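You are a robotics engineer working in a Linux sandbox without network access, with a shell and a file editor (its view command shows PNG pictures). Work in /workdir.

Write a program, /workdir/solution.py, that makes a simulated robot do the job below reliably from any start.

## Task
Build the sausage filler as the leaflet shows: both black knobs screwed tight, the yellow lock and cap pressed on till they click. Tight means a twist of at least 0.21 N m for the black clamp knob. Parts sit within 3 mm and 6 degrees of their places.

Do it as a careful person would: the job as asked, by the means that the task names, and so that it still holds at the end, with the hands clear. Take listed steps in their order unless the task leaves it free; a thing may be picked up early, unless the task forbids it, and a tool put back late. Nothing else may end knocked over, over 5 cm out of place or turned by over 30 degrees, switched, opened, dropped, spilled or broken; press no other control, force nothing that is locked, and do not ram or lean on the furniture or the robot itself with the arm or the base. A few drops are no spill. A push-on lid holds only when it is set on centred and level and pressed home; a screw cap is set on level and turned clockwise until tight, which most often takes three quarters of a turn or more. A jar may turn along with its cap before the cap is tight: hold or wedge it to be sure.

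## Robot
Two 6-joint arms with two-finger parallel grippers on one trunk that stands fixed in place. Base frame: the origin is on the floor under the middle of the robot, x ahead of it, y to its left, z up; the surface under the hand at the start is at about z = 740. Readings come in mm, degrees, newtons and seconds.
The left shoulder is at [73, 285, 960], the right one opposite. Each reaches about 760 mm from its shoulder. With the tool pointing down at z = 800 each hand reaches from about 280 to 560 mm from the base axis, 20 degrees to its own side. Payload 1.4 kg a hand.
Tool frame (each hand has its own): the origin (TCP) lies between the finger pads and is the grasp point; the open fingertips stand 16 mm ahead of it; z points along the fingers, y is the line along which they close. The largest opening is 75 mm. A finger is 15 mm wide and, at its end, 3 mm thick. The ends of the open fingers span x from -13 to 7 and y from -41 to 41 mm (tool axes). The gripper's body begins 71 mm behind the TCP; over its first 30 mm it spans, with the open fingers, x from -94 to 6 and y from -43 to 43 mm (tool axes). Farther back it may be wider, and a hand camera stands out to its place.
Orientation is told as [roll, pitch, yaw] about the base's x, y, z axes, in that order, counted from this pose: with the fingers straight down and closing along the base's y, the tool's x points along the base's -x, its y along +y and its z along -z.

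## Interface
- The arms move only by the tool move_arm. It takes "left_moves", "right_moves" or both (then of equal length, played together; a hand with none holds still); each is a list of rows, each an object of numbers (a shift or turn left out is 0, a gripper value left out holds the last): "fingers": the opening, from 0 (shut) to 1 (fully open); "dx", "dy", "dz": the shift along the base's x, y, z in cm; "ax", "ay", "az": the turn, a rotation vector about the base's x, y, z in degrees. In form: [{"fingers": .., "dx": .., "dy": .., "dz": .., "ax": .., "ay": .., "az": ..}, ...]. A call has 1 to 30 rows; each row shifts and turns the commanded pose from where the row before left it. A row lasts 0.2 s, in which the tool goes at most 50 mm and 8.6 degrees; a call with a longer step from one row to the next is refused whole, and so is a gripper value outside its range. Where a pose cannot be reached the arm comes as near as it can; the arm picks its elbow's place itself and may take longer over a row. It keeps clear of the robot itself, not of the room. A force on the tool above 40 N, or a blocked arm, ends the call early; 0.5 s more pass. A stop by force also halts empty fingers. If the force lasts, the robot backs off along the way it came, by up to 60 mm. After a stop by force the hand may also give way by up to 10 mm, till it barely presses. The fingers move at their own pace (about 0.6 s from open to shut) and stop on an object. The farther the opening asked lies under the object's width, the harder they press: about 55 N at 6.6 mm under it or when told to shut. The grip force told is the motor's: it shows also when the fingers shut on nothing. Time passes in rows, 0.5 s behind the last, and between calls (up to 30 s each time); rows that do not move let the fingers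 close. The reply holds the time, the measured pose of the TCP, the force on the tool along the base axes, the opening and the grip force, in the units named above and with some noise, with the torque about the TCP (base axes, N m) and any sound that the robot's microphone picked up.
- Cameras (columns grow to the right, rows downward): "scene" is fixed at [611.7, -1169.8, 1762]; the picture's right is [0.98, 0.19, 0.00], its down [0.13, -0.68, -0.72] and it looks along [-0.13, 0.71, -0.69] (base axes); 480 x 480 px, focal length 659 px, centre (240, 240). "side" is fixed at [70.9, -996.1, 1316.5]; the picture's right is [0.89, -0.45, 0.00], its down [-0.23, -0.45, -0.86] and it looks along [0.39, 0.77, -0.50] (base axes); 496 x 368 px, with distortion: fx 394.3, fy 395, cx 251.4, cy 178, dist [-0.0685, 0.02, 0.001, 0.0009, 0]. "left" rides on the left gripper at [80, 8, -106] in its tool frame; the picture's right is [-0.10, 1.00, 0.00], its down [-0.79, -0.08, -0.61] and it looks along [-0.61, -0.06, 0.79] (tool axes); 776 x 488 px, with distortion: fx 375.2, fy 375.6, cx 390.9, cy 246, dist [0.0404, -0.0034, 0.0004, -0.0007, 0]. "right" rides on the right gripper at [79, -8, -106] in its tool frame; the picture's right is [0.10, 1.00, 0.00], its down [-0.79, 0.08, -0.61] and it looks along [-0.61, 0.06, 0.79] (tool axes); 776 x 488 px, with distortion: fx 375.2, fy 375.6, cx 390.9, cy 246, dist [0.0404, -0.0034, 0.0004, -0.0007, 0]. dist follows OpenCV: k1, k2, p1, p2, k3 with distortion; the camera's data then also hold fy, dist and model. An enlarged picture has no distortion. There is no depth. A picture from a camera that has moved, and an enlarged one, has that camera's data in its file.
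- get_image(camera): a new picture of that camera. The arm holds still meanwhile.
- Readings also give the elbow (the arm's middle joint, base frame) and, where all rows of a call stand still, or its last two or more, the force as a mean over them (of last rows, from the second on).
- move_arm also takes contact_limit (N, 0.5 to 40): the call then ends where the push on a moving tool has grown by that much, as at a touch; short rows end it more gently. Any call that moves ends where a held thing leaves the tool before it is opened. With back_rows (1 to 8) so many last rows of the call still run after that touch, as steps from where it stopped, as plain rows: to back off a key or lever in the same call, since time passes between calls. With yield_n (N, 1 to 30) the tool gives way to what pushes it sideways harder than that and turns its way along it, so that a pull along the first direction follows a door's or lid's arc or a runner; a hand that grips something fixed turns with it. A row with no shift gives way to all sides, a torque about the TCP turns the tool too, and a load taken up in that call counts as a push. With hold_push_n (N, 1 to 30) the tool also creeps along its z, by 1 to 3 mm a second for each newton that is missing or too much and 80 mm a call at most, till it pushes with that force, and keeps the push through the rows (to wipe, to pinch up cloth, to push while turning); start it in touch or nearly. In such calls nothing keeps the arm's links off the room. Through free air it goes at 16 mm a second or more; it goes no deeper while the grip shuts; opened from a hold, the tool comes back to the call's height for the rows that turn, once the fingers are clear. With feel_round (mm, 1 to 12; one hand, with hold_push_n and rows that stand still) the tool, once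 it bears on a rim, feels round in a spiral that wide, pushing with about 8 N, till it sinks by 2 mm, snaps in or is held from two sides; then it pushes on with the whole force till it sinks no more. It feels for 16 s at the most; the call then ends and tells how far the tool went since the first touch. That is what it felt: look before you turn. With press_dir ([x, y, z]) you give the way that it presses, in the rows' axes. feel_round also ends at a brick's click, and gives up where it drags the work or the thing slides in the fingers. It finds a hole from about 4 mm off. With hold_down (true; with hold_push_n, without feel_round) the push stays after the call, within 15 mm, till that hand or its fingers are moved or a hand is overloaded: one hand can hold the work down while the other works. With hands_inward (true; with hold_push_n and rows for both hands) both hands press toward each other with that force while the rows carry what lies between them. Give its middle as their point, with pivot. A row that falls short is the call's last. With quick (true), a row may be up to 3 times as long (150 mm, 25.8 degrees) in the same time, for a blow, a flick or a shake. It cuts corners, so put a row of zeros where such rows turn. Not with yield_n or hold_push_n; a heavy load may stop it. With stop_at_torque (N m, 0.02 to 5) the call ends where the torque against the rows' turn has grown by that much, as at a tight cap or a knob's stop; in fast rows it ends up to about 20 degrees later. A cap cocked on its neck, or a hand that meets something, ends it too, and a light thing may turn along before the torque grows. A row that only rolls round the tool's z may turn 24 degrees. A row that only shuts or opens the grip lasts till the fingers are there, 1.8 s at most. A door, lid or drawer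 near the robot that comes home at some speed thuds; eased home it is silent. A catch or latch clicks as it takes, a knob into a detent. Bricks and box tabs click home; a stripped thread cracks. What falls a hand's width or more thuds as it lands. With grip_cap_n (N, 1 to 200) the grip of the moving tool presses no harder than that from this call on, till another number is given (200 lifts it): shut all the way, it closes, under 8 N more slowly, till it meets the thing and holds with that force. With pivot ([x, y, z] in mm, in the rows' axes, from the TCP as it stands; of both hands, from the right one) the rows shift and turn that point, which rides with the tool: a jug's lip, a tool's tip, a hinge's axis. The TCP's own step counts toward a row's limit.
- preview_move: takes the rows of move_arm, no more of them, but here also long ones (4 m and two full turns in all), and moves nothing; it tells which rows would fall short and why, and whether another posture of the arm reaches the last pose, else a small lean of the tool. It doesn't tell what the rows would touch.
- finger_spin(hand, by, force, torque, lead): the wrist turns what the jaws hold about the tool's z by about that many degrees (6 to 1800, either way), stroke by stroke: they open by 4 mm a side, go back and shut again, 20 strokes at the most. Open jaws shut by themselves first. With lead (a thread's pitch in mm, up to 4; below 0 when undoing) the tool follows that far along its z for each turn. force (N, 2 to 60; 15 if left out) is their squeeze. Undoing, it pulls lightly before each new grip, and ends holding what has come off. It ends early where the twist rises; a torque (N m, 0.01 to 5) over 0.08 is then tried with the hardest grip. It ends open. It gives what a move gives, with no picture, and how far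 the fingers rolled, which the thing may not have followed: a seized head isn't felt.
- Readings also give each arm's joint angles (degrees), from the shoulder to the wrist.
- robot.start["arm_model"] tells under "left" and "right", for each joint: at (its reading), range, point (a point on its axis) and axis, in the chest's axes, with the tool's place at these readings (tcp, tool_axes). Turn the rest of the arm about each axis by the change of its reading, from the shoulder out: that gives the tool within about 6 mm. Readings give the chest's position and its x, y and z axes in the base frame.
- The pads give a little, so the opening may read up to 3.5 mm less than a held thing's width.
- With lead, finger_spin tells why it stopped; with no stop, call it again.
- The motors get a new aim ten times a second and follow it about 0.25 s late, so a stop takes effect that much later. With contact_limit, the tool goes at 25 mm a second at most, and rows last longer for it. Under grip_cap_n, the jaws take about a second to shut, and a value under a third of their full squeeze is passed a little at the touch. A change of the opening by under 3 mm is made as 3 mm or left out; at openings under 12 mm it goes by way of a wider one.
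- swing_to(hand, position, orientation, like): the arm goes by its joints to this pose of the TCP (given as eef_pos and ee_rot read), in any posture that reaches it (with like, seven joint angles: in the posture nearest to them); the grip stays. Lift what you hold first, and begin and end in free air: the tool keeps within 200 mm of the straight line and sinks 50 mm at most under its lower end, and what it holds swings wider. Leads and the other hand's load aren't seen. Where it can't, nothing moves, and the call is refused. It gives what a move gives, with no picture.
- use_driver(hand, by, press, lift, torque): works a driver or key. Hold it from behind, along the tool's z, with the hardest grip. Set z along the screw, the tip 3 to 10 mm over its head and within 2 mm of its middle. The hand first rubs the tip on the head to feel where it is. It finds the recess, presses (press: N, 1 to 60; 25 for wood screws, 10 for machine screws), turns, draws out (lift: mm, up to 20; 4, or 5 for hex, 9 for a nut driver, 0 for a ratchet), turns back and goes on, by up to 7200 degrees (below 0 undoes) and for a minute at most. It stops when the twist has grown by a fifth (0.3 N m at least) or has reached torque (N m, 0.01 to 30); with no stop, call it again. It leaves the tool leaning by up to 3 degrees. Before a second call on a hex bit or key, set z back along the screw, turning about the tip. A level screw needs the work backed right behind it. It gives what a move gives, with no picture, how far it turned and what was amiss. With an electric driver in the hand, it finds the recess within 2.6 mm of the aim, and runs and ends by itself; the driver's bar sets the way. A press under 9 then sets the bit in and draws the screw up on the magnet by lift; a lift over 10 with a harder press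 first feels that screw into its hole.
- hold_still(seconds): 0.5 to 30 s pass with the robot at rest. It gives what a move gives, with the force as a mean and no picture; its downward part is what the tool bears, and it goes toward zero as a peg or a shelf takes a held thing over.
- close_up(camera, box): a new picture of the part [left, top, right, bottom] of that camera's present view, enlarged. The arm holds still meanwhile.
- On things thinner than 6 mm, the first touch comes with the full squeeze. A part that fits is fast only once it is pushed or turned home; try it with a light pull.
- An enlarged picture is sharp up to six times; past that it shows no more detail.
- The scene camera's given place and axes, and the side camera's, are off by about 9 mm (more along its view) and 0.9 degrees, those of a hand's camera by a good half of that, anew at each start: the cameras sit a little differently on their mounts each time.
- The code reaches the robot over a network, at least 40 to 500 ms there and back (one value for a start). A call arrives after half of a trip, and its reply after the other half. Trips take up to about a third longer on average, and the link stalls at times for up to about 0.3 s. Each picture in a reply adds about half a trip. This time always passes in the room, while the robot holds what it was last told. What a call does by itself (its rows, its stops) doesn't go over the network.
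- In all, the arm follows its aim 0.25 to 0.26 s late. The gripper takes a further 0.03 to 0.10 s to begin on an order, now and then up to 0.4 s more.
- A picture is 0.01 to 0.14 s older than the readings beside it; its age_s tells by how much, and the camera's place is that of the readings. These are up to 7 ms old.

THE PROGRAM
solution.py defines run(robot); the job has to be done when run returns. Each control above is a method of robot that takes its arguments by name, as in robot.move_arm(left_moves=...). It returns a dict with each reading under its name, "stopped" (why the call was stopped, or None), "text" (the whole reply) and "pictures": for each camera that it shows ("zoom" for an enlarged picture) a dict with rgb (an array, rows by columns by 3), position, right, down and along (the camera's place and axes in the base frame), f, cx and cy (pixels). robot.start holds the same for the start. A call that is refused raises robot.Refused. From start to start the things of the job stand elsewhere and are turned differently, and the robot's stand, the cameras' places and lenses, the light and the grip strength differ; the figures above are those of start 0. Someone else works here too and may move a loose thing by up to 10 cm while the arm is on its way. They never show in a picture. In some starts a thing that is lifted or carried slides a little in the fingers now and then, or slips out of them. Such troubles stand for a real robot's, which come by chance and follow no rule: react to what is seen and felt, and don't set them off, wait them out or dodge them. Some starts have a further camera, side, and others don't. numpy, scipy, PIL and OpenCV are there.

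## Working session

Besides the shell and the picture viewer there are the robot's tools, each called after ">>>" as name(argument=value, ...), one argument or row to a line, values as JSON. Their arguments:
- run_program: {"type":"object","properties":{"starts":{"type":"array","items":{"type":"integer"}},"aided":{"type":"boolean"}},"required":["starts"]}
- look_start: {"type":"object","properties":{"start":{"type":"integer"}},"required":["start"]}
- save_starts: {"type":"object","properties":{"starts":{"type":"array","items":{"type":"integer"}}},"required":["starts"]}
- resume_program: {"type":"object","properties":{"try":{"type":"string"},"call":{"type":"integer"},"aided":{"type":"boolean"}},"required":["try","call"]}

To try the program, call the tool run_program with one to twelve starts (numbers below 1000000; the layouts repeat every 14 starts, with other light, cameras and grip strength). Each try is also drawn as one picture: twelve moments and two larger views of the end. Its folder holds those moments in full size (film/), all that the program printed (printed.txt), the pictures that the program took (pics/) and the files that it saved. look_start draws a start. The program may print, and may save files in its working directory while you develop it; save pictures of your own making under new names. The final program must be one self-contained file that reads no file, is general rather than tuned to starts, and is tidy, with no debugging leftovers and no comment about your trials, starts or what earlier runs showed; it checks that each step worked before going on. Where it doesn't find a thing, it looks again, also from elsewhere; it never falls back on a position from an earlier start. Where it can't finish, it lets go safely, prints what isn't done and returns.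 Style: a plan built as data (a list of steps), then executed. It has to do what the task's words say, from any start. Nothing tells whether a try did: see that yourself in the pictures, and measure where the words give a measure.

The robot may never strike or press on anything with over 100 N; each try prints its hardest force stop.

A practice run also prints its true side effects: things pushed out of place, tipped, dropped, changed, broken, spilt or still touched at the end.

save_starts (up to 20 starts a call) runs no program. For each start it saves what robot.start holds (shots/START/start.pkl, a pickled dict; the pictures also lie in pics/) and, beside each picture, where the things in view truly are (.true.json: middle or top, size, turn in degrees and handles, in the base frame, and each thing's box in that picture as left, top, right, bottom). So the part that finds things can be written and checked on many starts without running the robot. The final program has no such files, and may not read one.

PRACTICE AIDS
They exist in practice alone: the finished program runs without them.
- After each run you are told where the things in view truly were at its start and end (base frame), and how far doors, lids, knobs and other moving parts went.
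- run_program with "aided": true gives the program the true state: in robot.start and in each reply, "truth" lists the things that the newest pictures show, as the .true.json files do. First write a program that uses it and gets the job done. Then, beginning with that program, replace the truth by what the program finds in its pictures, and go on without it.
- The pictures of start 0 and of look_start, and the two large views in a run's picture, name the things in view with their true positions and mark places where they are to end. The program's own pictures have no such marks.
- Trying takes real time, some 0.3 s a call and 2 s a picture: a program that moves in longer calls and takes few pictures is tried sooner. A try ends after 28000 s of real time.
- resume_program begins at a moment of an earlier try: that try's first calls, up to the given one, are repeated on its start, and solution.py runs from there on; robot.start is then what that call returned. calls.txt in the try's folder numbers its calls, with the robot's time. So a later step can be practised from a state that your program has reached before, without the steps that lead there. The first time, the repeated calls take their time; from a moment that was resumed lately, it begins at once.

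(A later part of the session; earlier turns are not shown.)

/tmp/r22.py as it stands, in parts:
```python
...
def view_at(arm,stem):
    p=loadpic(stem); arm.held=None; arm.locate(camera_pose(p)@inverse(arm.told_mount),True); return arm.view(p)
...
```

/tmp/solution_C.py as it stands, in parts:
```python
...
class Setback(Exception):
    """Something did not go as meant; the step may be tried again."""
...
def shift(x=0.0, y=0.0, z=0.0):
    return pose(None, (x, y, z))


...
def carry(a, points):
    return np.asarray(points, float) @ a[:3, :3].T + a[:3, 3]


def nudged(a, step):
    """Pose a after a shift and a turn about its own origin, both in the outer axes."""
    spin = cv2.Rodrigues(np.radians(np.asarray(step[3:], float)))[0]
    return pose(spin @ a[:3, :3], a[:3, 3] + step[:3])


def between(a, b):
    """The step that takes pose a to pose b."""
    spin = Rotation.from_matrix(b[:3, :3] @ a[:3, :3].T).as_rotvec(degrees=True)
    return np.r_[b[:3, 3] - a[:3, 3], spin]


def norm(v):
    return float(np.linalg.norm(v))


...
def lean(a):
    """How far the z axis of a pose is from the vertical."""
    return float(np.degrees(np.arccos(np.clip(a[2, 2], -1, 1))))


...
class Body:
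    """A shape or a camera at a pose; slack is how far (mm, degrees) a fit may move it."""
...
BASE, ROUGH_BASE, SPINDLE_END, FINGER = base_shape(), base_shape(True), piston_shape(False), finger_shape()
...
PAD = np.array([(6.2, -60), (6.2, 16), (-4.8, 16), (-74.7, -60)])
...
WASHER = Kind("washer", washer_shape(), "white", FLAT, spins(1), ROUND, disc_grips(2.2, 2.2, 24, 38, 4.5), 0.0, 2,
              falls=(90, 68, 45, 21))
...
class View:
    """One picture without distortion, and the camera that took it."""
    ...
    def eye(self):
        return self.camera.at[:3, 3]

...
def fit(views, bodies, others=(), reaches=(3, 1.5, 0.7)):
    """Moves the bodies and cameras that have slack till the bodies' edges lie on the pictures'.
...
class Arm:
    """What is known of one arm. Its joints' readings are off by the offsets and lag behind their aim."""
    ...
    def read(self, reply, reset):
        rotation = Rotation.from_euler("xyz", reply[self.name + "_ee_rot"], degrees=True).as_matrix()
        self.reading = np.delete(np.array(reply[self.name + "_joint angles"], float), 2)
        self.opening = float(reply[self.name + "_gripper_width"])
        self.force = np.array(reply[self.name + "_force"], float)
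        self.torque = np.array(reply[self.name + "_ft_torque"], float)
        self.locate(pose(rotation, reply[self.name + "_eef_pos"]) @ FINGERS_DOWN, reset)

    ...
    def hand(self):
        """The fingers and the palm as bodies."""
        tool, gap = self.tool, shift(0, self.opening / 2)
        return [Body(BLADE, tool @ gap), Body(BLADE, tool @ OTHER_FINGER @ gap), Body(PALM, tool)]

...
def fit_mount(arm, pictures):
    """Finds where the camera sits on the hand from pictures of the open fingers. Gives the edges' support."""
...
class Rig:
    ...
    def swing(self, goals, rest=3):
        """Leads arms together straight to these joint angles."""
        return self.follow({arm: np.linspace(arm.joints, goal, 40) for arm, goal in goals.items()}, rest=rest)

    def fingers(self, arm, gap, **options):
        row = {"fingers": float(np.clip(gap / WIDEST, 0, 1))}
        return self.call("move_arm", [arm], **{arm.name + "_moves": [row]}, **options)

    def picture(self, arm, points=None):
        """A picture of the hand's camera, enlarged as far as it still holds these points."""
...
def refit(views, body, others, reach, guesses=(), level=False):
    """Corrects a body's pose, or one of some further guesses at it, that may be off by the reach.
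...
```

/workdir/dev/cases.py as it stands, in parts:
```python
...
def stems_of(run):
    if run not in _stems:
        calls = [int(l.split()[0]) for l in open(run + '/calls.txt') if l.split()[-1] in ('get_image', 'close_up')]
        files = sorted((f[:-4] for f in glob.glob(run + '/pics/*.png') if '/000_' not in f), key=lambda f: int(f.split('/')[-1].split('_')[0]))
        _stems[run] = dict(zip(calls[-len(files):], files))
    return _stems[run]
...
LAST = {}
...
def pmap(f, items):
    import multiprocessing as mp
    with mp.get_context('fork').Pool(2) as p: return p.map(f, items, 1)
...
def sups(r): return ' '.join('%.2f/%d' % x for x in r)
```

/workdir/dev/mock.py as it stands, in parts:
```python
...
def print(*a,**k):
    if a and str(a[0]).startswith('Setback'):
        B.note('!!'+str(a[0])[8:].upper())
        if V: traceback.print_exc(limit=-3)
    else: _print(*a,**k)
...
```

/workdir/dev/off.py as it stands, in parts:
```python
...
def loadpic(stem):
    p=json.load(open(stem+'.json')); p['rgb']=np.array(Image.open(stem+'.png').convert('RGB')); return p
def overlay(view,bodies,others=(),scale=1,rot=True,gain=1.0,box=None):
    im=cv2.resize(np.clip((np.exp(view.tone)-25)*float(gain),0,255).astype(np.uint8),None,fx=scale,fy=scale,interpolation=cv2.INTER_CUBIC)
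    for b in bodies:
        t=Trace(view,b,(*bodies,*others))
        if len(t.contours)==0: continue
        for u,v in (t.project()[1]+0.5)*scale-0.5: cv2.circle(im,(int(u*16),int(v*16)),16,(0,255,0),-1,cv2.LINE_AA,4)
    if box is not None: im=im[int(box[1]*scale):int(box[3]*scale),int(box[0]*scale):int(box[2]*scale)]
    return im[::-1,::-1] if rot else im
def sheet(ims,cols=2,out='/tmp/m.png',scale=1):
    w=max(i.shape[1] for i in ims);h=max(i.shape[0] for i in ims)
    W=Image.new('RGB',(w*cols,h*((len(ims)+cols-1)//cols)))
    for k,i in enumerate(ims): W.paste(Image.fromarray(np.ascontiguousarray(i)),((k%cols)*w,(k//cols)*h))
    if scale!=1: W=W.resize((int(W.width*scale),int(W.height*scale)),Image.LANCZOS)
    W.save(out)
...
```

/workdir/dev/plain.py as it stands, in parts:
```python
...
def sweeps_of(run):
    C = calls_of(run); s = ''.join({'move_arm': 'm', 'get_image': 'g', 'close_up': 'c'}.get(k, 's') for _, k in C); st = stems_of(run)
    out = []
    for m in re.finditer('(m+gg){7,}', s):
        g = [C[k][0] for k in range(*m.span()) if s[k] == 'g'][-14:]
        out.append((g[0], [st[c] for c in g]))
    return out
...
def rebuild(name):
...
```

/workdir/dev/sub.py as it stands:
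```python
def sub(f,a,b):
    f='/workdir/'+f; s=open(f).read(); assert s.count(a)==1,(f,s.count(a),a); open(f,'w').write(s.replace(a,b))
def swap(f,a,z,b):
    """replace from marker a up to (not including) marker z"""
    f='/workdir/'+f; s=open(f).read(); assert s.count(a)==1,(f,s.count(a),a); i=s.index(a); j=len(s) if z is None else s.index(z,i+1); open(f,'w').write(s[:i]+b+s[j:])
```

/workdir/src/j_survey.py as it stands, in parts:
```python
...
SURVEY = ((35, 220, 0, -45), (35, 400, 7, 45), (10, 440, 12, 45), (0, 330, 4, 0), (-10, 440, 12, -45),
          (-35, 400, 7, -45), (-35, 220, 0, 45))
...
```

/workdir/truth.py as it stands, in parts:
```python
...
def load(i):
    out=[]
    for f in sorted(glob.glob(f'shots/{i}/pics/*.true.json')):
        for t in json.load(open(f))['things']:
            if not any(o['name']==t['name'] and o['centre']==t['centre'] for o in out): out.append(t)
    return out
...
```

```bash
cd /workdir; export OMP_NUM_THREADS=1 OPENBLAS_NUM_THREADS=1; cat > /tmp/r23.py <<'E'
exec(open('/tmp/r22.py').read().split("if __name__")[0])
def lone(run,after):
    st=stems_of(run); sw={s for _,S in sweeps_of(run) for s in S}
    return [(c,s) for c,s in sorted(st.items()) if c>after and s not in sw]
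run='/workdir/runs/057_start100'; arms,base=rebuild('057_start100')
for a in arms: print(a.name,'mount',between(a.told_mount,a.mount),between(a.told_mount,a.seen_mount),'offsets',a.offsets,'root',between(np.eye(4),a.root))
L=lone(run,380)[-16:]; ims=[]
for c,s in L:
    p=loadpic(s); arm=arms[1]; arm.opening=38.; v=view_at(arm,s)
    ray=v.camera.at[:3,:3]@np.r_[(np.array(v.tone.shape[1::-1])/2-v.centre)/v.focal,1]
    g=v.eye+ray*(742-v.eye[2])/ray[2]
    out=[]
    for slack in ((4,4,2,.06,.06,8),(20,20,20,.06,.06,8)):
        b=Body(WASHER.shape,shift(g[0],g[1],740),slack); r=refit([v],b,arm.hand(),16,(),True); out.append((r,b.at[:3,3].copy()))
    t=arm.tool; tip=carry(t,np.c_[PAD[:,0],np.zeros(4),PAD[:,1]]); 
    print(c,'tilt %.0f'%(180-lean(t)),'low',tip[tip[:,2].argmin()],'|',sups([out[0][0]]),out[0][1],'|',sups([out[1][0]]),out[1][1])
    ims.append(cv2.resize(overlay(v,[b]+[Body(FINGER,h.at) for h in arm.hand()[:2]],(),gain=1.),(388,244)))
sheet(ims,4,'/tmp/m.png')
E
python3 /tmp/r23.py; cat src/f_calibration.py
```

```text
left mount [ 0.1 -1.7  4.1 -0.5 -0.1  0.3] [ 0.3 -1.5  4.2 -0.4 -0.2  0.3] offsets [-0.2  0.3 -0.   2.5 -0.5  2. ] root [15.3  7.  -3.2  0.2 -0.3  0. ]
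right mount [ 0.3 -8.2  0.   0.2 -0.   0. ] [0. 0. 0. 0. 0. 0.] offsets [-0.1 -0.3  0.1  4.4  2.7 -0.7] root [22.8  5.8 -9.1 -0.1 -0.5 -0. ]
399 tilt 18 low [ 451.3 -365.8  780.2] | 0.98/107 [ 453.8 -367.5  741.7] | 0.98/107 [ 453.6 -367.5  741.9]
401 tilt 18 low [ 451.1 -366.2  758.6] | 0.98/107 [ 453.7 -367.6  741.9] | 0.98/107 [ 453.5 -367.6  742. ]
435 tilt 26 low [ 452.9 -364.7  783.5] | 0.97/107 [ 456.  -365.8  741.6] | 0.97/107 [ 455.8 -365.8  741.8]
437 tilt 26 low [ 453.9 -367.2  757.7] | 0.98/105 [ 455.6 -368.1  741.7] | 0.98/105 [ 455.5 -368.1  741.7]
471 tilt 9 low [ 442.2 -362.3  777.7] | 0.99/107 [ 461.  -367.6  742.5] | 0.99/107 [ 460.8 -367.6  742.8]
473 tilt 10 low [ 454.6 -368.3  760. ] | 0.99/107 [ 460.5 -370.2  742.6] | 0.99/107 [ 460.4 -370.2  742.8]
508 tilt 34 low [ 460.1 -365.6  782.7] | 0.96/105 [ 460.  -365.4  741.2] | 0.96/105 [ 459.8 -365.4  741.4]
510 tilt 34 low [ 459.2 -364.3  757.6] | 0.96/103 [ 460.  -365.3  741.2] | 0.96/103 [ 459.9 -365.3  741.2]
544 tilt 41 low [ 474.4 -367.7  781.1] | 0.93/104 [ 470.5 -368.8  741.3] | 0.93/104 [ 470.4 -368.8  741.4]
546 tilt 41 low [ 471.8 -370.7  759.8] | 0.97/101 [ 470.3 -370.7  741.2] | 0.97/101 [ 470.2 -370.7  741.3]
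581 tilt 18 low [ 500.1 -376.4  781.8] | 0.97/107 [ 499.5 -376.1  742.8] | 0.97/107 [ 499.2 -376.1  743.2]
583 tilt 18 low [ 494.1 -374.9  757.6] | 0.99/107 [ 499.1 -376.5  742.7] | 0.99/107 [ 498.9 -376.5  742.9]
617 tilt 26 low [ 495.6 -373.7  781.9] | 0.98/107 [ 498.9 -376.5  742.2] | 0.98/107 [ 498.6 -376.4  742.5]
619 tilt 26 low [ 496.7 -377.9  758.2] | 0.99/105 [ 498.5 -379.1  742.6] | 0.99/105 [ 498.3 -379.1  742.7]
653 tilt 10 low [ 495.9 -374.7  783.3] | 0.99/108 [ 500.  -376.5  742.9] | 0.98/108 [ 499.7 -376.4  743.3]
655 tilt 10 low [ 495.3 -377.3  761.8] | 0.99/107 [ 499.5 -378.9  743. ] | 0.99/107 [ 499.3 -378.9  743.2]


# ---------------------------------------------------------------- calibration

def fit_mount(arm, pictures):
    """Finds where the camera sits on the hand from pictures of the open fingers. Gives the edges' support."""
    camera = Body(None, arm.mount, (4, 4, 8, 0.6, 0.6, 0.6))
    views = [View(picture, camera) for picture in pictures]
    gap = shift(0, arm.opening / 2)
    fingers = [Body(FINGER, gap), Body(FINGER, OTHER_FINGER @ gap)]
    for view in views:
        view.tone = np.minimum(view.tone, view.grey - 0.25)
    tries = []
    for depth in (-14, -7, 0, 7, 14):
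        camera.at = arm.mount @ shift(z=depth)
        tries.append((min(fit(views, fingers, reaches=(9, 5, 2.5, 1)))[0], camera.at))
    support, mount = max(tries, key=lambda item: item[0])
    if support > 0.45:
        arm.mount = arm.seen_mount = mount
    return support


def sight_base(view, guess, work=None):
    """Finds the base in one view whatever the camera's error. Gives the support and the camera's pose on the base.

    The work, where it is known, tells what is built on the base and which way round it stands.
    """
    red = hue_mask(view, "red").astype(np.uint8)
    sharp, flat = copy.copy(view), copy.copy(view)
    flat.tone = cv2.GaussianBlur(np.dstack([cv2.morphologyEx(red, cv2.MORPH_CLOSE, np.ones((3, 3)))] * 3)
                                 .astype(np.float32), (0, 0), 1.5)
    found = scan(flat, ROUGH_BASE, red, [shift(z=TABLE) @ turn("z", yaw) for yaw in range(0, 180, 10)], guess, 80, 5.0)
    base, tries = Body(work.shape if work else BASE, np.eye(4)), [(0, None)]

    def polish(camera):
        sharp.camera = Body(None, camera, (20, 20, 20, 4, 4, 4))
        support, count = fit([sharp], [base], reaches=(6, 3, 3, 1.5, 0.7))[0]
        tries.append((support * (count > 150), sharp.camera.at))
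        return max(tries, key=lambda item: item[0])

    best = tries[0]
    for _, at in itertools.takewhile(lambda _: best[0] < 0.8, found[:6]):
        for start in at @ spins(2):
            if not work or start[:, 0] @ work.at[:, 0] > 0:
                flat.camera = Body(None, inverse(start) @ view.camera.at, (20, 20, 20, 4, 4, 4))
                fit([flat], [Body(ROUGH_BASE, base.at)], reaches=(24, 14, 14, 7, 3))
                best = polish(flat.camera.at)
    for _ in range(14):
        if 0 < best[0] < 0.82:
            best = polish(nudged(shift(z=60), CHANCE.normal(0, (2, 2, 4, 1.5, 1.5, 1.5))) @ shift(z=-60) @ best[1])
    return best


ERROR_SPREAD = np.array([0.5, 0.5, 0.4, 3, 2, 3] + [0.3] * 6 + [2.5, 4, 1.2, 0.35, 0.35, 1e-3])


def arm_model(arm, errors):
    """The joints' offsets, the camera's mount and the root's pose for errors given in units of their spread."""
    offsets, tweak, slip = (errors * ERROR_SPREAD).reshape(3, 6)
    usual = solve(arm.side, hand_at((400, 250 * arm.side, 800)))
    root = chain(arm.side, np.array([usual, usual + offsets]))[0][:, :3, 3]
    return offsets, nudged(np.eye(4), tweak) @ arm.seen_mount, nudged(shift(*root[0]), slip) @ shift(*-root[1])


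def calibrate(arms, sightings):
    """Fits the arms' errors to sightings (arm, its joints, its camera's pose on the base). Gives the base's pose."""
    middle = np.array([0, 0, 60.0])
    joints = np.array([sensed for _, sensed, _ in sightings])
    backwards = np.array([inverse(camera) for _, _, camera in sightings])

    def bases(errors):
        found = np.zeros_like(backwards)
        for arm, some in zip(arms, errors.reshape(len(arms), -1)):
            offsets, mount, root = arm_model(arm, some)
            own = [sighting[0] is arm for sighting in sightings]
            found[own] = root @ chain(arm.side, joints[own] + offsets)[0] @ mount @ backwards[own]
        return found

    def misses(x):
        seen = inverse(shift(*x[:2], TABLE) @ turn("z", x[2])) @ bases(x[3:])
        twists = Rotation.from_matrix(seen[:, :3, :3]).as_rotvec(degrees=True)
        return np.r_[x[3:], ((seen[:, :3, :3] @ middle + seen[:, :3, 3] - middle) / 0.55).ravel(), (twists / 0.16).ravel()]

    errors = np.zeros(len(ERROR_SPREAD) * len(arms))
    x = min((np.r_[base[:2, 3], bearing(base[:, 0]), errors] for base in bases(errors)), key=lambda x: np.abs(misses(x)).sum())
    for loss in ("soft_l1", "cauchy"):
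        x = least_squares(misses, x, loss=loss, f_scale=3, max_nfev=20).x
    for arm, some in zip(arms, x[3:].reshape(len(arms), -1)):
        arm.offsets, arm.mount, arm.root = arm_model(arm, some)
    return shift(*x[:2], TABLE) @ turn("z", x[2])
```

View /tmp/m.png

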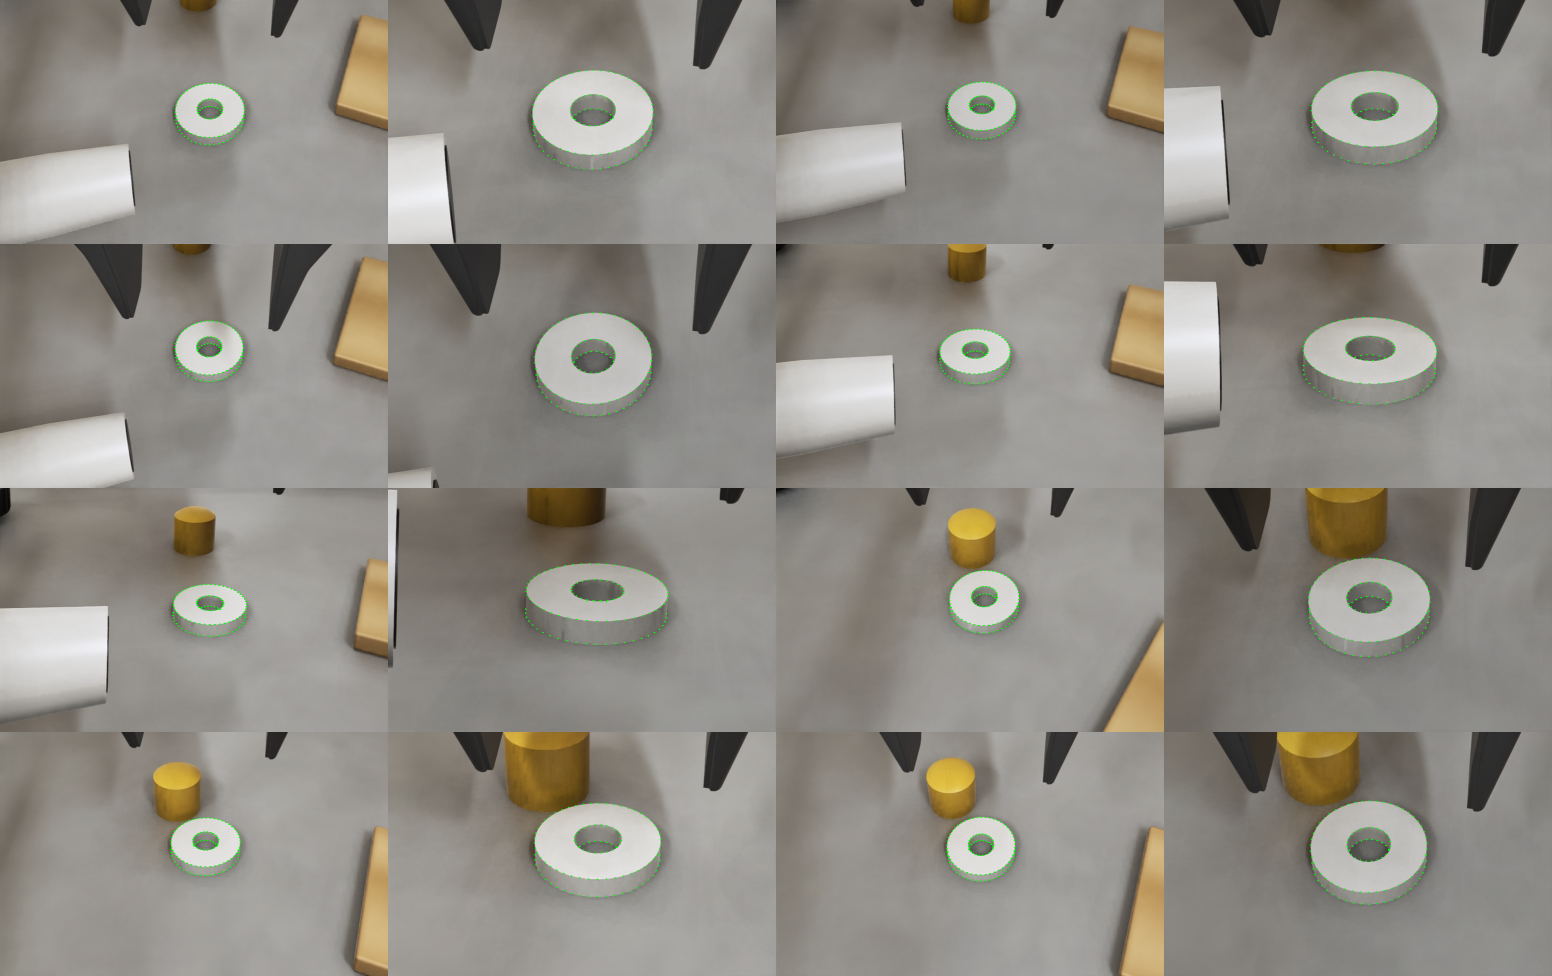

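```bash
cd /workdir; export OMP_NUM_THREADS=1 OPENBLAS_NUM_THREADS=1; sed -n 1,114p src/j_survey.py; cat > /tmp/r24.py <<'E'
exec(open('/workdir/dev/plain.py').read())
def mounts(name):
    run='/workdir/runs/'+name
    start = pickle.load(open('/workdir/shots/%s/start.pkl' % name.split('start')[1], 'rb')); arms = [Arm(n, start) for n in ('left', 'right')]
    st = stems_of(run); calls = sorted(st); first, stems = sweeps_of(run)[0]
    return arms,[st[c] for c in calls if c < first]
if __name__=='__main__' and len(sys.argv)>1:
    arms,early=mounts(sys.argv[1]); print([e.split('/')[-1] for e in early]); ims=[]
    for k,arm in enumerate(arms):
        pics=[loadpic(f) for f in early[k::2]]; s=fit_mount(arm,pics); print(arm.name,s,between(arm.told_mount,arm.mount))
        views,bodies,_,r=LAST['fit']; print(r, between(arm.told_mount,views[0].camera.at))
        for p in pics:
            v=View(p,Body(None,arm.mount)); ims.append(cv2.resize(overlay(v,bodies,(),gain=1.5),(776,488)))
    sheet(ims,len(ims)//2,'/tmp/m.png',.66)
E
python3 /tmp/r24.py 057_start100
```

```text
# ---------------------------------------------------------------- the first look round

SURVEY = ((35, 220, 0, -45), (35, 400, 7, 45), (10, 440, 12, 45), (0, 330, 4, 0), (-10, 440, 12, -45),
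          (-35, 400, 7, -45), (-35, 220, 0, 45))
SWEEP_OFFSETS = itertools.cycle((9, -9, 2, 6, -5))
CLEAR_HEIGHT = 972.0


def around(point, size):
    return np.asarray(point) + size * np.array(list(itertools.product((-1, 1), repeat=3)))


def vantages(arm, point, distances, tilts, count=2500, aims=((0, -0.3), (0, -0.3))):
    """Postures from which the hand's camera has the point in view, somewhere between two aims in its picture."""
    turned = (turns(2, CHANCE.uniform(-110, 110, count)) @ turns(1, -CHANCE.uniform(*tilts, count))
              @ FINGERS_DOWN[:3, :3] @ turns(0, CHANCE.uniform(-25, 25, count)))
    rays = np.c_[CHANCE.uniform(*aims, (count, 2)), np.ones(count)]
    rays *= CHANCE.uniform(*distances, (count, 1)) / np.linalg.norm(rays, axis=1, keepdims=True)
    tools = np.tile(np.eye(4), (count, 1, 1))
    tools[:, :3, :3] = turned
    tools[:, :3, 3] = point - (turned @ carry(arm.mount, rays)[..., None])[..., 0]
    joints = arm.solve(tools)
    return joints[(headroom(joints) > 10) & (tools[:, 0, 3] > 240) & (tools[:, 1, 3] * arm.side > -150)]


def stays_high(arm, goal):
    tools = arm.tools(np.linspace(arm.joints, goal, 9))
    lowest = (tools[:, 2:3, :3] @ hand_skin(arm.opening)[::5].T + tools[:, 2:3, 3:]).min((1, 2))
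    return lowest[-1] > CLEAR_HEIGHT and lowest.min() > min(CLEAR_HEIGHT - 15, lowest[0] - 1)


def rest_posture(arm):
    return arm.posture(45 * arm.side, 230, 6, -30 * arm.side, 1030)


def measure_cameras(rig):
    """Finds where each camera sits on its hand, and shuts the fingers out of its way."""
    pictures = {arm: [] for arm in rig.arms}
    for posture in ((0, 230, -3, 0), (10, 300, 2, 0), SURVEY[0]):
        rig.swing({arm: arm.posture(*posture) for arm in rig.arms})
        for arm in rig.arms:
            pictures[arm].append(rig.picture(arm))
    for arm in rig.arms:
        fit_mount(arm, pictures[arm])
        rig.fingers(arm, 0)


def sweep(rig, offset=0.0, height=990.0):
    """Pictures of the whole table, each with its arm and that arm's readings."""
    shots = []
    for swing, radius, tilt, twist in SURVEY:
        rig.swing({arm: arm.posture(swing + offset, radius, tilt + (height - 990) / 4.5, twist, height) for arm in rig.arms})
        pictures = [rig.picture(arm) for arm in rig.arms]
        shots += [(arm, arm.sensed, picture) for arm, picture in zip(rig.arms, pictures)]
    rig.swing({arm: rest_posture(arm) for arm in rig.arms})
    return shots


def view_of(shot):
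    arm, sensed, picture = shot
    then = copy.copy(arm)
    then.sensed, then.opening = sensed, 0.0
    return then.view(picture)


def levelled(at):
    return shift(*at[:2, 3], TABLE) @ turn("z", bearing(at[:, 0]))


def spot_base(shots, work=None):
    """The base's pose: that of the large red patch that has its shape most plainly."""
    patches = []
    for k, shot in enumerate(shots):
        view = view_of(shot)
        _, _, stats, middles = cv2.connectedComponentsWithStats(hue_mask(view, "red").astype(np.uint8))
        for area, ray in zip(stats[1:, cv2.CC_STAT_AREA], view.rays(middles[1:])):
            depth = (TABLE + 35 - view.eye[2]) / min(ray[2], -1e-6)
            if depth < 700 and area * (depth / view.focal[0]) ** 2 > 5000:
                patches.append((area * depth, k, (view.eye + depth * ray)[:2]))
    best = (0.6, None)
    for _, k, spot in sorted(patches, key=lambda patch: -patch[0])[:8]:
        if best[0] < 0.8:
            view = view_of(shots[k])
            support, camera = sight_base(view, spot, work)
            if support > best[0]:
                best = (support, levelled(view.camera.at @ inverse(camera)))
    if best[1] is None:
        raise Setback("the base is not to be seen")
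    return best[1]


def calibrate_on_base(rig, spot):
    """Looks at the base from many postures to learn the arms' errors. Gives the base's pose."""
    middle, sightings = np.r_[spot, TABLE + 50], []
    for arm in rig.arms:
        choices, used, good = vantages(arm, middle, (280, 600), (-45, 25)), [arm.joints], 0
        for _ in range(8):
            novelty = np.min([np.linalg.norm((choices - q) * (1, 1, 0.5, 1, 1.5, 0.7), axis=1) for q in used], 0)
            goal = next((choices[k] for k in np.argsort(-novelty) if stays_high(arm, choices[k])), None)
            if goal is None or good == 4:
                break
            used.append(goal)
            rig.swing({arm: goal})
            support, camera = sight_base(rig.look(arm, around(middle, 85)), spot)
            if support > 0.74:
                sightings.append((arm, arm.sensed, camera))
                good += 1
        if good < 2:
            raise Setback(f"the {arm.name} hand's camera cannot make out the base")
        rig.swing({arm: arm.posture(0, 280, 8, 0, 1020)})
        rig.swing({arm: rest_posture(arm)})
    return calibrate(rig.arms, sightings)
['002_left', '003_right', '006_left', '007_right', '009_left', '010_right']
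left 0.9430079743509959 [ 0.3 -1.5  4.2 -0.4 -0.2  0.3]
[(np.float64(0.942762679553069), 186), (np.float64(0.9710286267094816), 186)] [ 0.3 -1.5  4.2 -0.4 -0.2  0.3]
right 0.17558046962878351 [0. 0. 0. 0. 0. 0.]
[(np.float64(0.7757895194061681), 186), (np.float64(0.12448865677591268), 183)] [-12.2   4.6  22.6   0.9   0.8   1.5]
```

View /tmp/m.png

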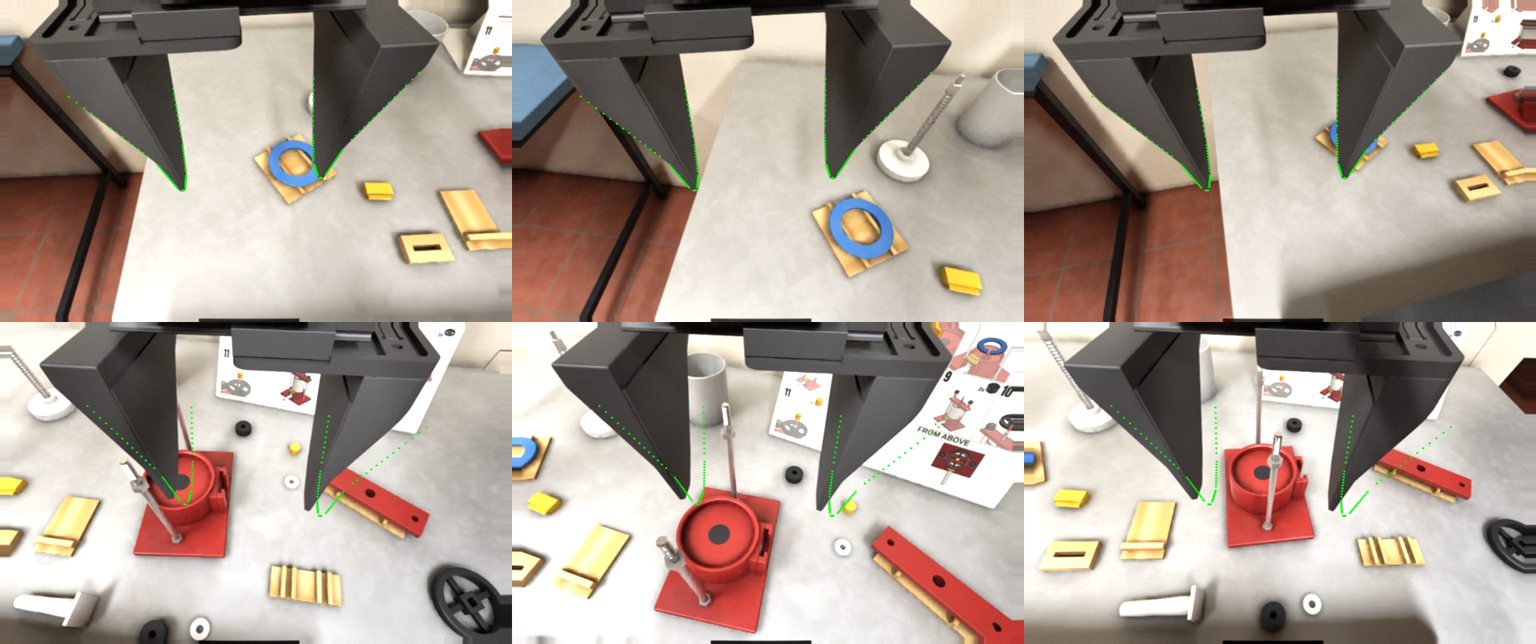

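>>> save_starts(
  starts=[94,96,98,99,101,104,105],
)

```text
shots/94: start.pkl, pics/000_scene.true.json, pics/000_right.true.json, pics/000_left.true.json, pics/000_side.true.json
shots/96: start.pkl, pics/000_scene.true.json, pics/000_right.true.json, pics/000_left.true.json, pics/000_side.true.json
shots/98: start.pkl, pics/000_scene.true.json, pics/000_right.true.json, pics/000_left.true.json, pics/000_side.true.json
shots/99: start.pkl, pics/000_scene.true.json, pics/000_right.true.json, pics/000_left.true.json, pics/000_side.true.json
shots/101: start.pkl, pics/000_scene.true.json, pics/000_right.true.json, pics/000_left.true.json, pics/000_side.true.json
shots/104: start.pkl, pics/000_scene.true.json, pics/000_right.true.json, pics/000_left.true.json, pics/000_side.true.json
shots/105: start.pkl, pics/000_scene.true.json, pics/000_right.true.json, pics/000_left.true.json, pics/000_side.true.json
```

```bash
cd /workdir; export OMP_NUM_THREADS=1 OPENBLAS_NUM_THREADS=1; cp -r src /tmp/src_bak16; cat > /tmp/r25.py <<'E'
exec(open('/tmp/r24.py').read().split("if __name__")[0])
def one(name):
    arms,early=mounts(name); out=name
    for k,arm in enumerate(arms):
        t0=time.process_time(); pics=[loadpic(f) for f in early[k::2]]
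        s=fit_mount(arm,pics); out+='  %s %.2f %s %.1fs'%(arm.name,s,between(arm.told_mount,arm.mount),time.process_time()-t0)
    return out
names=['057_start%d'%n for n in range(94,106)]+['051_start%d'%n for n in range(82,94)]
for l in pmap(one,names): print(l)
E
python3 /tmp/r25.py
```

```text
057_start94  left 0.96 [-6.3 -0.5  6.6  0.4 -0.   0.4] 0.3s  right 0.88 [ 0.7 -1.7  4.8 -0.3 -0.1  0.1] 0.2s
057_start95  left 0.94 [-4.1  3.   5.1  0.3  0.2  0.3] 0.3s  right 0.90 [ 4.5 -3.4 -0.1  0.1  0.1  0.4] 0.2s
057_start96  left 0.90 [ 9.6  1.5 -0.5  0.   0.2  0.3] 0.2s  right 0.93 [ 0.2  5.4 -2.   0.3  0.2 -0.2] 0.2s
057_start97  left 0.94 [-4.6  4.2  7.9  0.3  0.2 -0.2] 0.2s  right 0.94 [ 3.  -1.3  7.3 -0.3 -0.4  0.2] 0.2s
057_start98  left 0.93 [ 4.8 -1.3 -8.7 -0.1  0.2 -0.1] 0.3s  right 0.96 [ 8.  -6.4 -1.4 -0.3 -0.3  0. ] 0.2s
057_start99  left 0.89 [ 2.1 -3.2  6.2  0.5 -0.4  0.1] 0.3s  right 0.93 [-2.7  1.1 10.8  0.2 -0.   0. ] 0.2s
057_start100  left 0.94 [ 0.3 -1.5  4.2 -0.4 -0.2  0.3] 0.2s  right 0.18 [0. 0. 0. 0. 0. 0.] 0.2s
057_start101  left 0.95 [-5.3 -0.6  7.6 -0.2  0.1 -0.6] 0.2s  right 0.93 [ 2.7 -2.2 -2.3 -0.2 -0.4  0. ] 0.2s
057_start102  left 0.94 [ 9.  -1.8 -3.8 -0.1  0.   0. ] 0.2s  right 0.94 [-1.6 -1.4  7.8 -0.1  0.1 -0.1] 0.2s
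057_start103  left 0.94 [-2.5  5.6  3.6 -0.4 -0.6  0.2] 0.2s  right 0.87 [ 1.9  3.7  5.1  0.1 -0.4 -0.2] 0.2s
057_start104  left 0.96 [-1.1 -3.1  1.5  0.5  0.1 -0.7] 0.2s  right 0.93 [-2.1 -0.7  4.   0.1 -0.3 -0.4] 0.2s
057_start105  left 0.95 [-11.   -4.3  11.5   0.4  -0.3  -0.3] 0.2s  right 0.88 [ 1.8  2.4  7.1 -0.3  0.  -0.3] 0.2s
051_start82  left 0.92 [ 0.5 -2.4 -0.8  0.8  0.9  0.1] 0.3s  right 0.90 [  2.   -5.3 -11.5   0.3  -0.3  -0.1] 0.2s
051_start83  left 0.94 [-0.7  0.3  4.1 -0.   0.3  0.3] 0.2s  right 0.97 [ 7.9  0.9  3.  -0.1 -0.6  0.1] 0.3s
051_start84  left 0.91 [ 2.1 -0.3 -2.1 -0.1 -0.2  0.1] 0.2s  right 0.95 [-8.   0.1  5.4  0.3  0.1  0.4] 0.3s
051_start85  left 0.94 [ 0.3  0.5 12.8 -0.2 -0.6 -0.2] 0.3s  right 0.95 [-0.7 -1.5  0.6 -0.5 -0.  -0. ] 0.3s
051_start86  left 0.90 [-0.2 -2.6 -0.1  0.  -0.3  0.4] 0.3s  right 0.94 [-1.9 -3.2  6.4 -0.4 -0.2  0.2] 0.3s
051_start87  left 0.92 [ 1.8  4.3 -1.8  0.3  0.   0.6] 0.3s  right 0.96 [ 2.4 -1.5  4.6 -0.1 -0.1 -0.4] 0.3s
051_start88  left 0.94 [ 3.9 -1.8 -3.3  0.7  0.4  0. ] 0.3s  right 0.91 [ 2.1 -3.9 -0.4 -0.2  0.4 -0. ] 0.2s
051_start89  left 0.91 [-1.2 -3.1 -1.9  0.5 -0.5 -0. ] 0.3s  right 0.90 [-1.5 -0.2 10.9  0.3 -0.6 -0.1] 0.2s
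051_start90  left 0.93 [-5.3  2.8  3.6 -0.1  0.   0.2] 0.2s  right 0.83 [ 1.1 -1.9 -3.8 -0.7 -0.  -0.2] 0.2s
051_start91  left 0.91 [-0.1 -0.2 -7.1 -0.1 -0.4  0.1] 0.3s  right 0.92 [ 5.4 -2.4 -7.4  0.4 -0.4 -0.1] 0.3s
051_start92  left 0.95 [-2.3  0.4  7.  -0.1 -0.3 -0.2] 0.2s  right 0.94 [-4.   0.7 -0.1 -0.2 -0.   0.2] 0.2s
051_start93  left 0.93 [-2.5 -0.8  5.   0.2  0.2  0.1] 0.2s  right 0.92 [-3.6 -3.6 11.1  0.  -0.7 -0.4] 0.2s
```

```bash
cd /workdir; export OMP_NUM_THREADS=1 OPENBLAS_NUM_THREADS=1; cat > /tmp/e1.py <<'E'
exec(open('/workdir/dev/sub.py').read())
sub('src/f_calibration.py','''    tries = []
    for depth in (-14, -7, 0, 7, 14):
        camera.at = arm.mount @ shift(z=depth)
        tries.append((min(fit(views, fingers, reaches=(9, 5, 2.5, 1)))[0], camera.at))
    support, mount = max(tries, key=lambda item: item[0])
    if support > 0.45:
        arm.mount = arm.seen_mount = mount
    return support
''','''    tries = [(0, None)]
    for across in sorted(itertools.product((0, -7, 7, -14, 14), repeat=2), key=norm):
        for depth in (-14, -7, 0, 7, 14) if max(tries, key=lambda item: item[0])[0] < 0.8 else ():
            camera.at = arm.told_mount @ shift(*across, depth)
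            tries.append((min(fit(views, fingers, reaches=(9, 5, 2.5, 1)))[0], camera.at))
    support, mount = max(tries, key=lambda item: item[0])
    if support > 0.55:
        arm.mount = arm.seen_mount = mount
    return support > 0.55
''')
sub('src/f_calibration.py','''from pictures of the open fingers. Gives the edges' support."""''','''from pictures of the open fingers. Tells whether they were made out."""''')
sub('src/j_survey.py','''    pictures = {arm: [] for arm in rig.arms}
    for posture in ((0, 230, -3, 0), (10, 300, 2, 0), SURVEY[0]):
        rig.swing({arm: arm.posture(*posture) for arm in rig.arms})
        for arm in rig.arms:
            pictures[arm].append(rig.picture(arm))
    for arm in rig.arms:
        fit_mount(arm, pictures[arm])
        rig.fingers(arm, 0)
''','''    pictures = {arm: [] for arm in rig.arms}
    for postures in (((0, 230, -3, 0), (10, 300, 2, 0), SURVEY[0]), SURVEY[1:4], SURVEY[4:]):
        for posture in postures if pictures else ():
            rig.swing({arm: arm.posture(*posture) for arm in rig.arms})
            for arm in pictures:
                pictures[arm].append(rig.picture(arm))
        pictures = {arm: [] for arm in pictures if not fit_mount(arm, pictures[arm])}
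    if pictures:
        raise Setback("a hand's camera cannot make out its fingers")
    for arm in rig.arms:
        rig.fingers(arm, 0)
''')
E
python3 /tmp/e1.py; cat > /tmp/r25.py <<'E'
exec(open('/tmp/r24.py').read().split("if __name__")[0])
def one(name):
    arms,early=mounts(name); out=name; rng=np.random.default_rng(int(name.split('start')[1]))
    for k,arm in enumerate(arms):
        t0=time.process_time(); pics=[loadpic(f) for f in early[k::2]]
        s=fit_mount(arm,pics); out+='  %s %d %s %.1fs'%(arm.name,s,between(arm.told_mount,arm.mount),time.process_time()-t0)
        true=arm.mount; errs=[]
        for j in range(2):
            arm.mount=arm.told_mount=nudged(true,np.r_[rng.normal(0,(8,8,8)),rng.normal(0,.5,3)]); s=fit_mount(arm,pics); errs.append('%d/%.1f'%(s,norm(between(true,arm.mount)[:3])))
        out+=' '+' '.join(errs)
    return out
names=['057_start%d'%n for n in range(94,106)]+['051_start%d'%n for n in range(82,88)]
for l in pmap(one,names): print(l)
E
python3 /tmp/r25.py; cat runs/057_start97/printed.txt; grep -n "def plan_hitch" -A32 src/l_planning.py
```

```text
057_start94  left 1 [-6.3 -0.5  6.6  0.4 -0.   0.4] 0.3s 1/0.3 1/0.1  right 1 [ 0.7 -1.7  4.8 -0.3 -0.1  0.1] 0.2s 1/0.3 1/0.5
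057_start95  left 1 [-4.1  3.   5.1  0.3  0.2  0.3] 0.3s 1/0.6 1/0.2  right 1 [ 4.5 -3.4 -0.1  0.1  0.1  0.4] 0.2s 1/0.2 1/0.0
057_start96  left 1 [ 9.6  1.5 -0.5  0.   0.2  0.3] 0.2s 1/0.5 1/0.5  right 1 [ 0.2  5.4 -2.   0.3  0.2 -0.2] 0.2s 1/0.4 1/0.5
057_start97  left 1 [-4.6  4.2  7.9  0.3  0.2 -0.2] 0.2s 1/0.2 1/0.3  right 1 [ 3.  -1.3  7.3 -0.3 -0.4  0.2] 0.2s 1/0.1 1/0.2
057_start98  left 1 [ 4.8 -1.3 -8.7 -0.1  0.2 -0.1] 0.2s 1/0.2 1/0.2  right 1 [ 8.  -6.4 -1.4 -0.3 -0.3  0. ] 0.2s 1/0.2 1/0.2
057_start99  left 1 [ 2.1 -3.2  6.2  0.5 -0.4  0.1] 0.2s 1/0.5 1/0.4  right 1 [-2.7  1.1 10.8  0.2 -0.   0. ] 0.2s 1/0.3 1/0.0
057_start100  left 1 [ 0.3 -1.5  4.2 -0.4 -0.2  0.3] 0.3s 1/0.4 1/0.2  right 1 [ 1.5 -8.1  4.3 -0.1 -0.4  0. ] 0.8s 1/0.3 1/0.4
057_start101  left 1 [-5.3 -0.6  7.6 -0.2  0.1 -0.6] 0.2s 1/0.1 1/0.0  right 1 [ 2.7 -2.2 -2.3 -0.2 -0.4  0. ] 0.2s 1/0.2 1/0.1
057_start102  left 1 [ 9.  -1.8 -3.8 -0.1  0.   0. ] 0.2s 1/0.1 1/0.1  right 1 [-1.6 -1.4  7.8 -0.1  0.1 -0.1] 0.2s 1/0.2 1/0.3
057_start103  left 1 [-2.5  5.6  3.6 -0.4 -0.6  0.2] 0.2s 1/0.5 1/0.2  right 1 [ 1.9  3.7  5.1  0.1 -0.4 -0.2] 0.2s 1/0.5 1/0.3
057_start104  left 1 [-1.1 -3.1  1.5  0.5  0.1 -0.7] 0.2s 1/0.1 1/0.5  right 1 [-2.1 -0.7  4.   0.1 -0.3 -0.4] 0.2s 1/0.1 1/0.1
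057_start105  left 1 [-11.   -4.3  11.5   0.4  -0.3  -0.3] 0.2s 1/0.2 1/0.5  right 1 [ 1.8  2.4  7.1 -0.3  0.  -0.3] 0.2s 1/0.5 1/0.4
051_start82  left 1 [ 0.5 -2.4 -0.8  0.8  0.9  0.1] 0.2s 1/0.1 1/0.2  right 1 [  2.   -5.3 -11.5   0.3  -0.3  -0.1] 0.3s 1/0.5 1/0.6
051_start83  left 1 [-0.7  0.3  4.1 -0.   0.3  0.3] 0.2s 1/0.4 1/0.1  right 1 [ 7.9  0.9  3.  -0.1 -0.6  0.1] 0.2s 1/0.1 1/0.1
051_start84  left 1 [ 2.1 -0.3 -2.1 -0.1 -0.2  0.1] 0.2s 1/0.2 1/0.1  right 1 [-8.   0.1  5.4  0.3  0.1  0.4] 0.2s 1/0.4 1/0.6
051_start85  left 1 [ 0.3  0.5 12.8 -0.2 -0.6 -0.2] 0.2s 1/0.3 1/0.2  right 1 [-0.7 -1.5  0.6 -0.5 -0.  -0. ] 0.3s 1/0.6 1/0.4
051_start86  left 1 [-0.2 -2.6 -0.1  0.  -0.3  0.4] 0.2s 1/0.3 1/0.2  right 1 [-1.9 -3.2  6.4 -0.4 -0.2  0.2] 0.2s 1/0.1 1/0.3
051_start87  left 1 [ 1.8  4.3 -1.8  0.3  0.   0.6] 0.3s 1/0.5 1/0.3  right 1 [ 2.4 -1.5  4.6 -0.1 -0.1 -0.4] 0.2s 1/0.6 1/0.5
Setback: the fingers missed the rod.
Setback: the fingers missed the rod.
Setback: the fingers missed the rod.
Setback: the fingers missed the rod.
Setback: the fingers missed the rod.
Setback: the fingers missed the rod.
The sausage filler is built.
569:def plan_hitch(arms, draw, obstacles):
570-    """The arm and the tool's poses for a draw: before the rod, on it, at the pull's end, and clear again."""
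571-    options = []
572-    rods = [carry(at, (draw.rod * ROD_X, 0, 0)) for at in draw.poses]
573-    for arm, skew, tilt, height in itertools.product(arms, range(-60, 61, 15), (56, 64), (85, 100, 115)):
574-        tools = [hand_at(rod + height * UP, bearing(rod - arm.shoulder) + skew, tilt) @ shift(z=6) for rod in rods]
575-        away = [shift(*-55 * tool[:2, 2] / norm(tool[:2, 2])) @ tool for tool in (tools[0], tools[-1])]
576-        tools = np.array([away[0], *tools, away[1]])
577-        options.append((strain(arm, arm.solve(tools)).mean() + (height - 85) / 40, arm, tools))
578-    for cost, arm, tools in sorted(options, key=lambda option: option[0]):
579-        checks = zip(arm.solve(tools), [draw.poses[0], *draw.poses, draw.poses[-1]])
580-        if np.isfinite(cost) and all(clearance(arm, joints, 30, [*obstacles, Body(BASE, at)])[0] > 0 for joints, at in checks):
581-            return arm, tools
582-    return None
```

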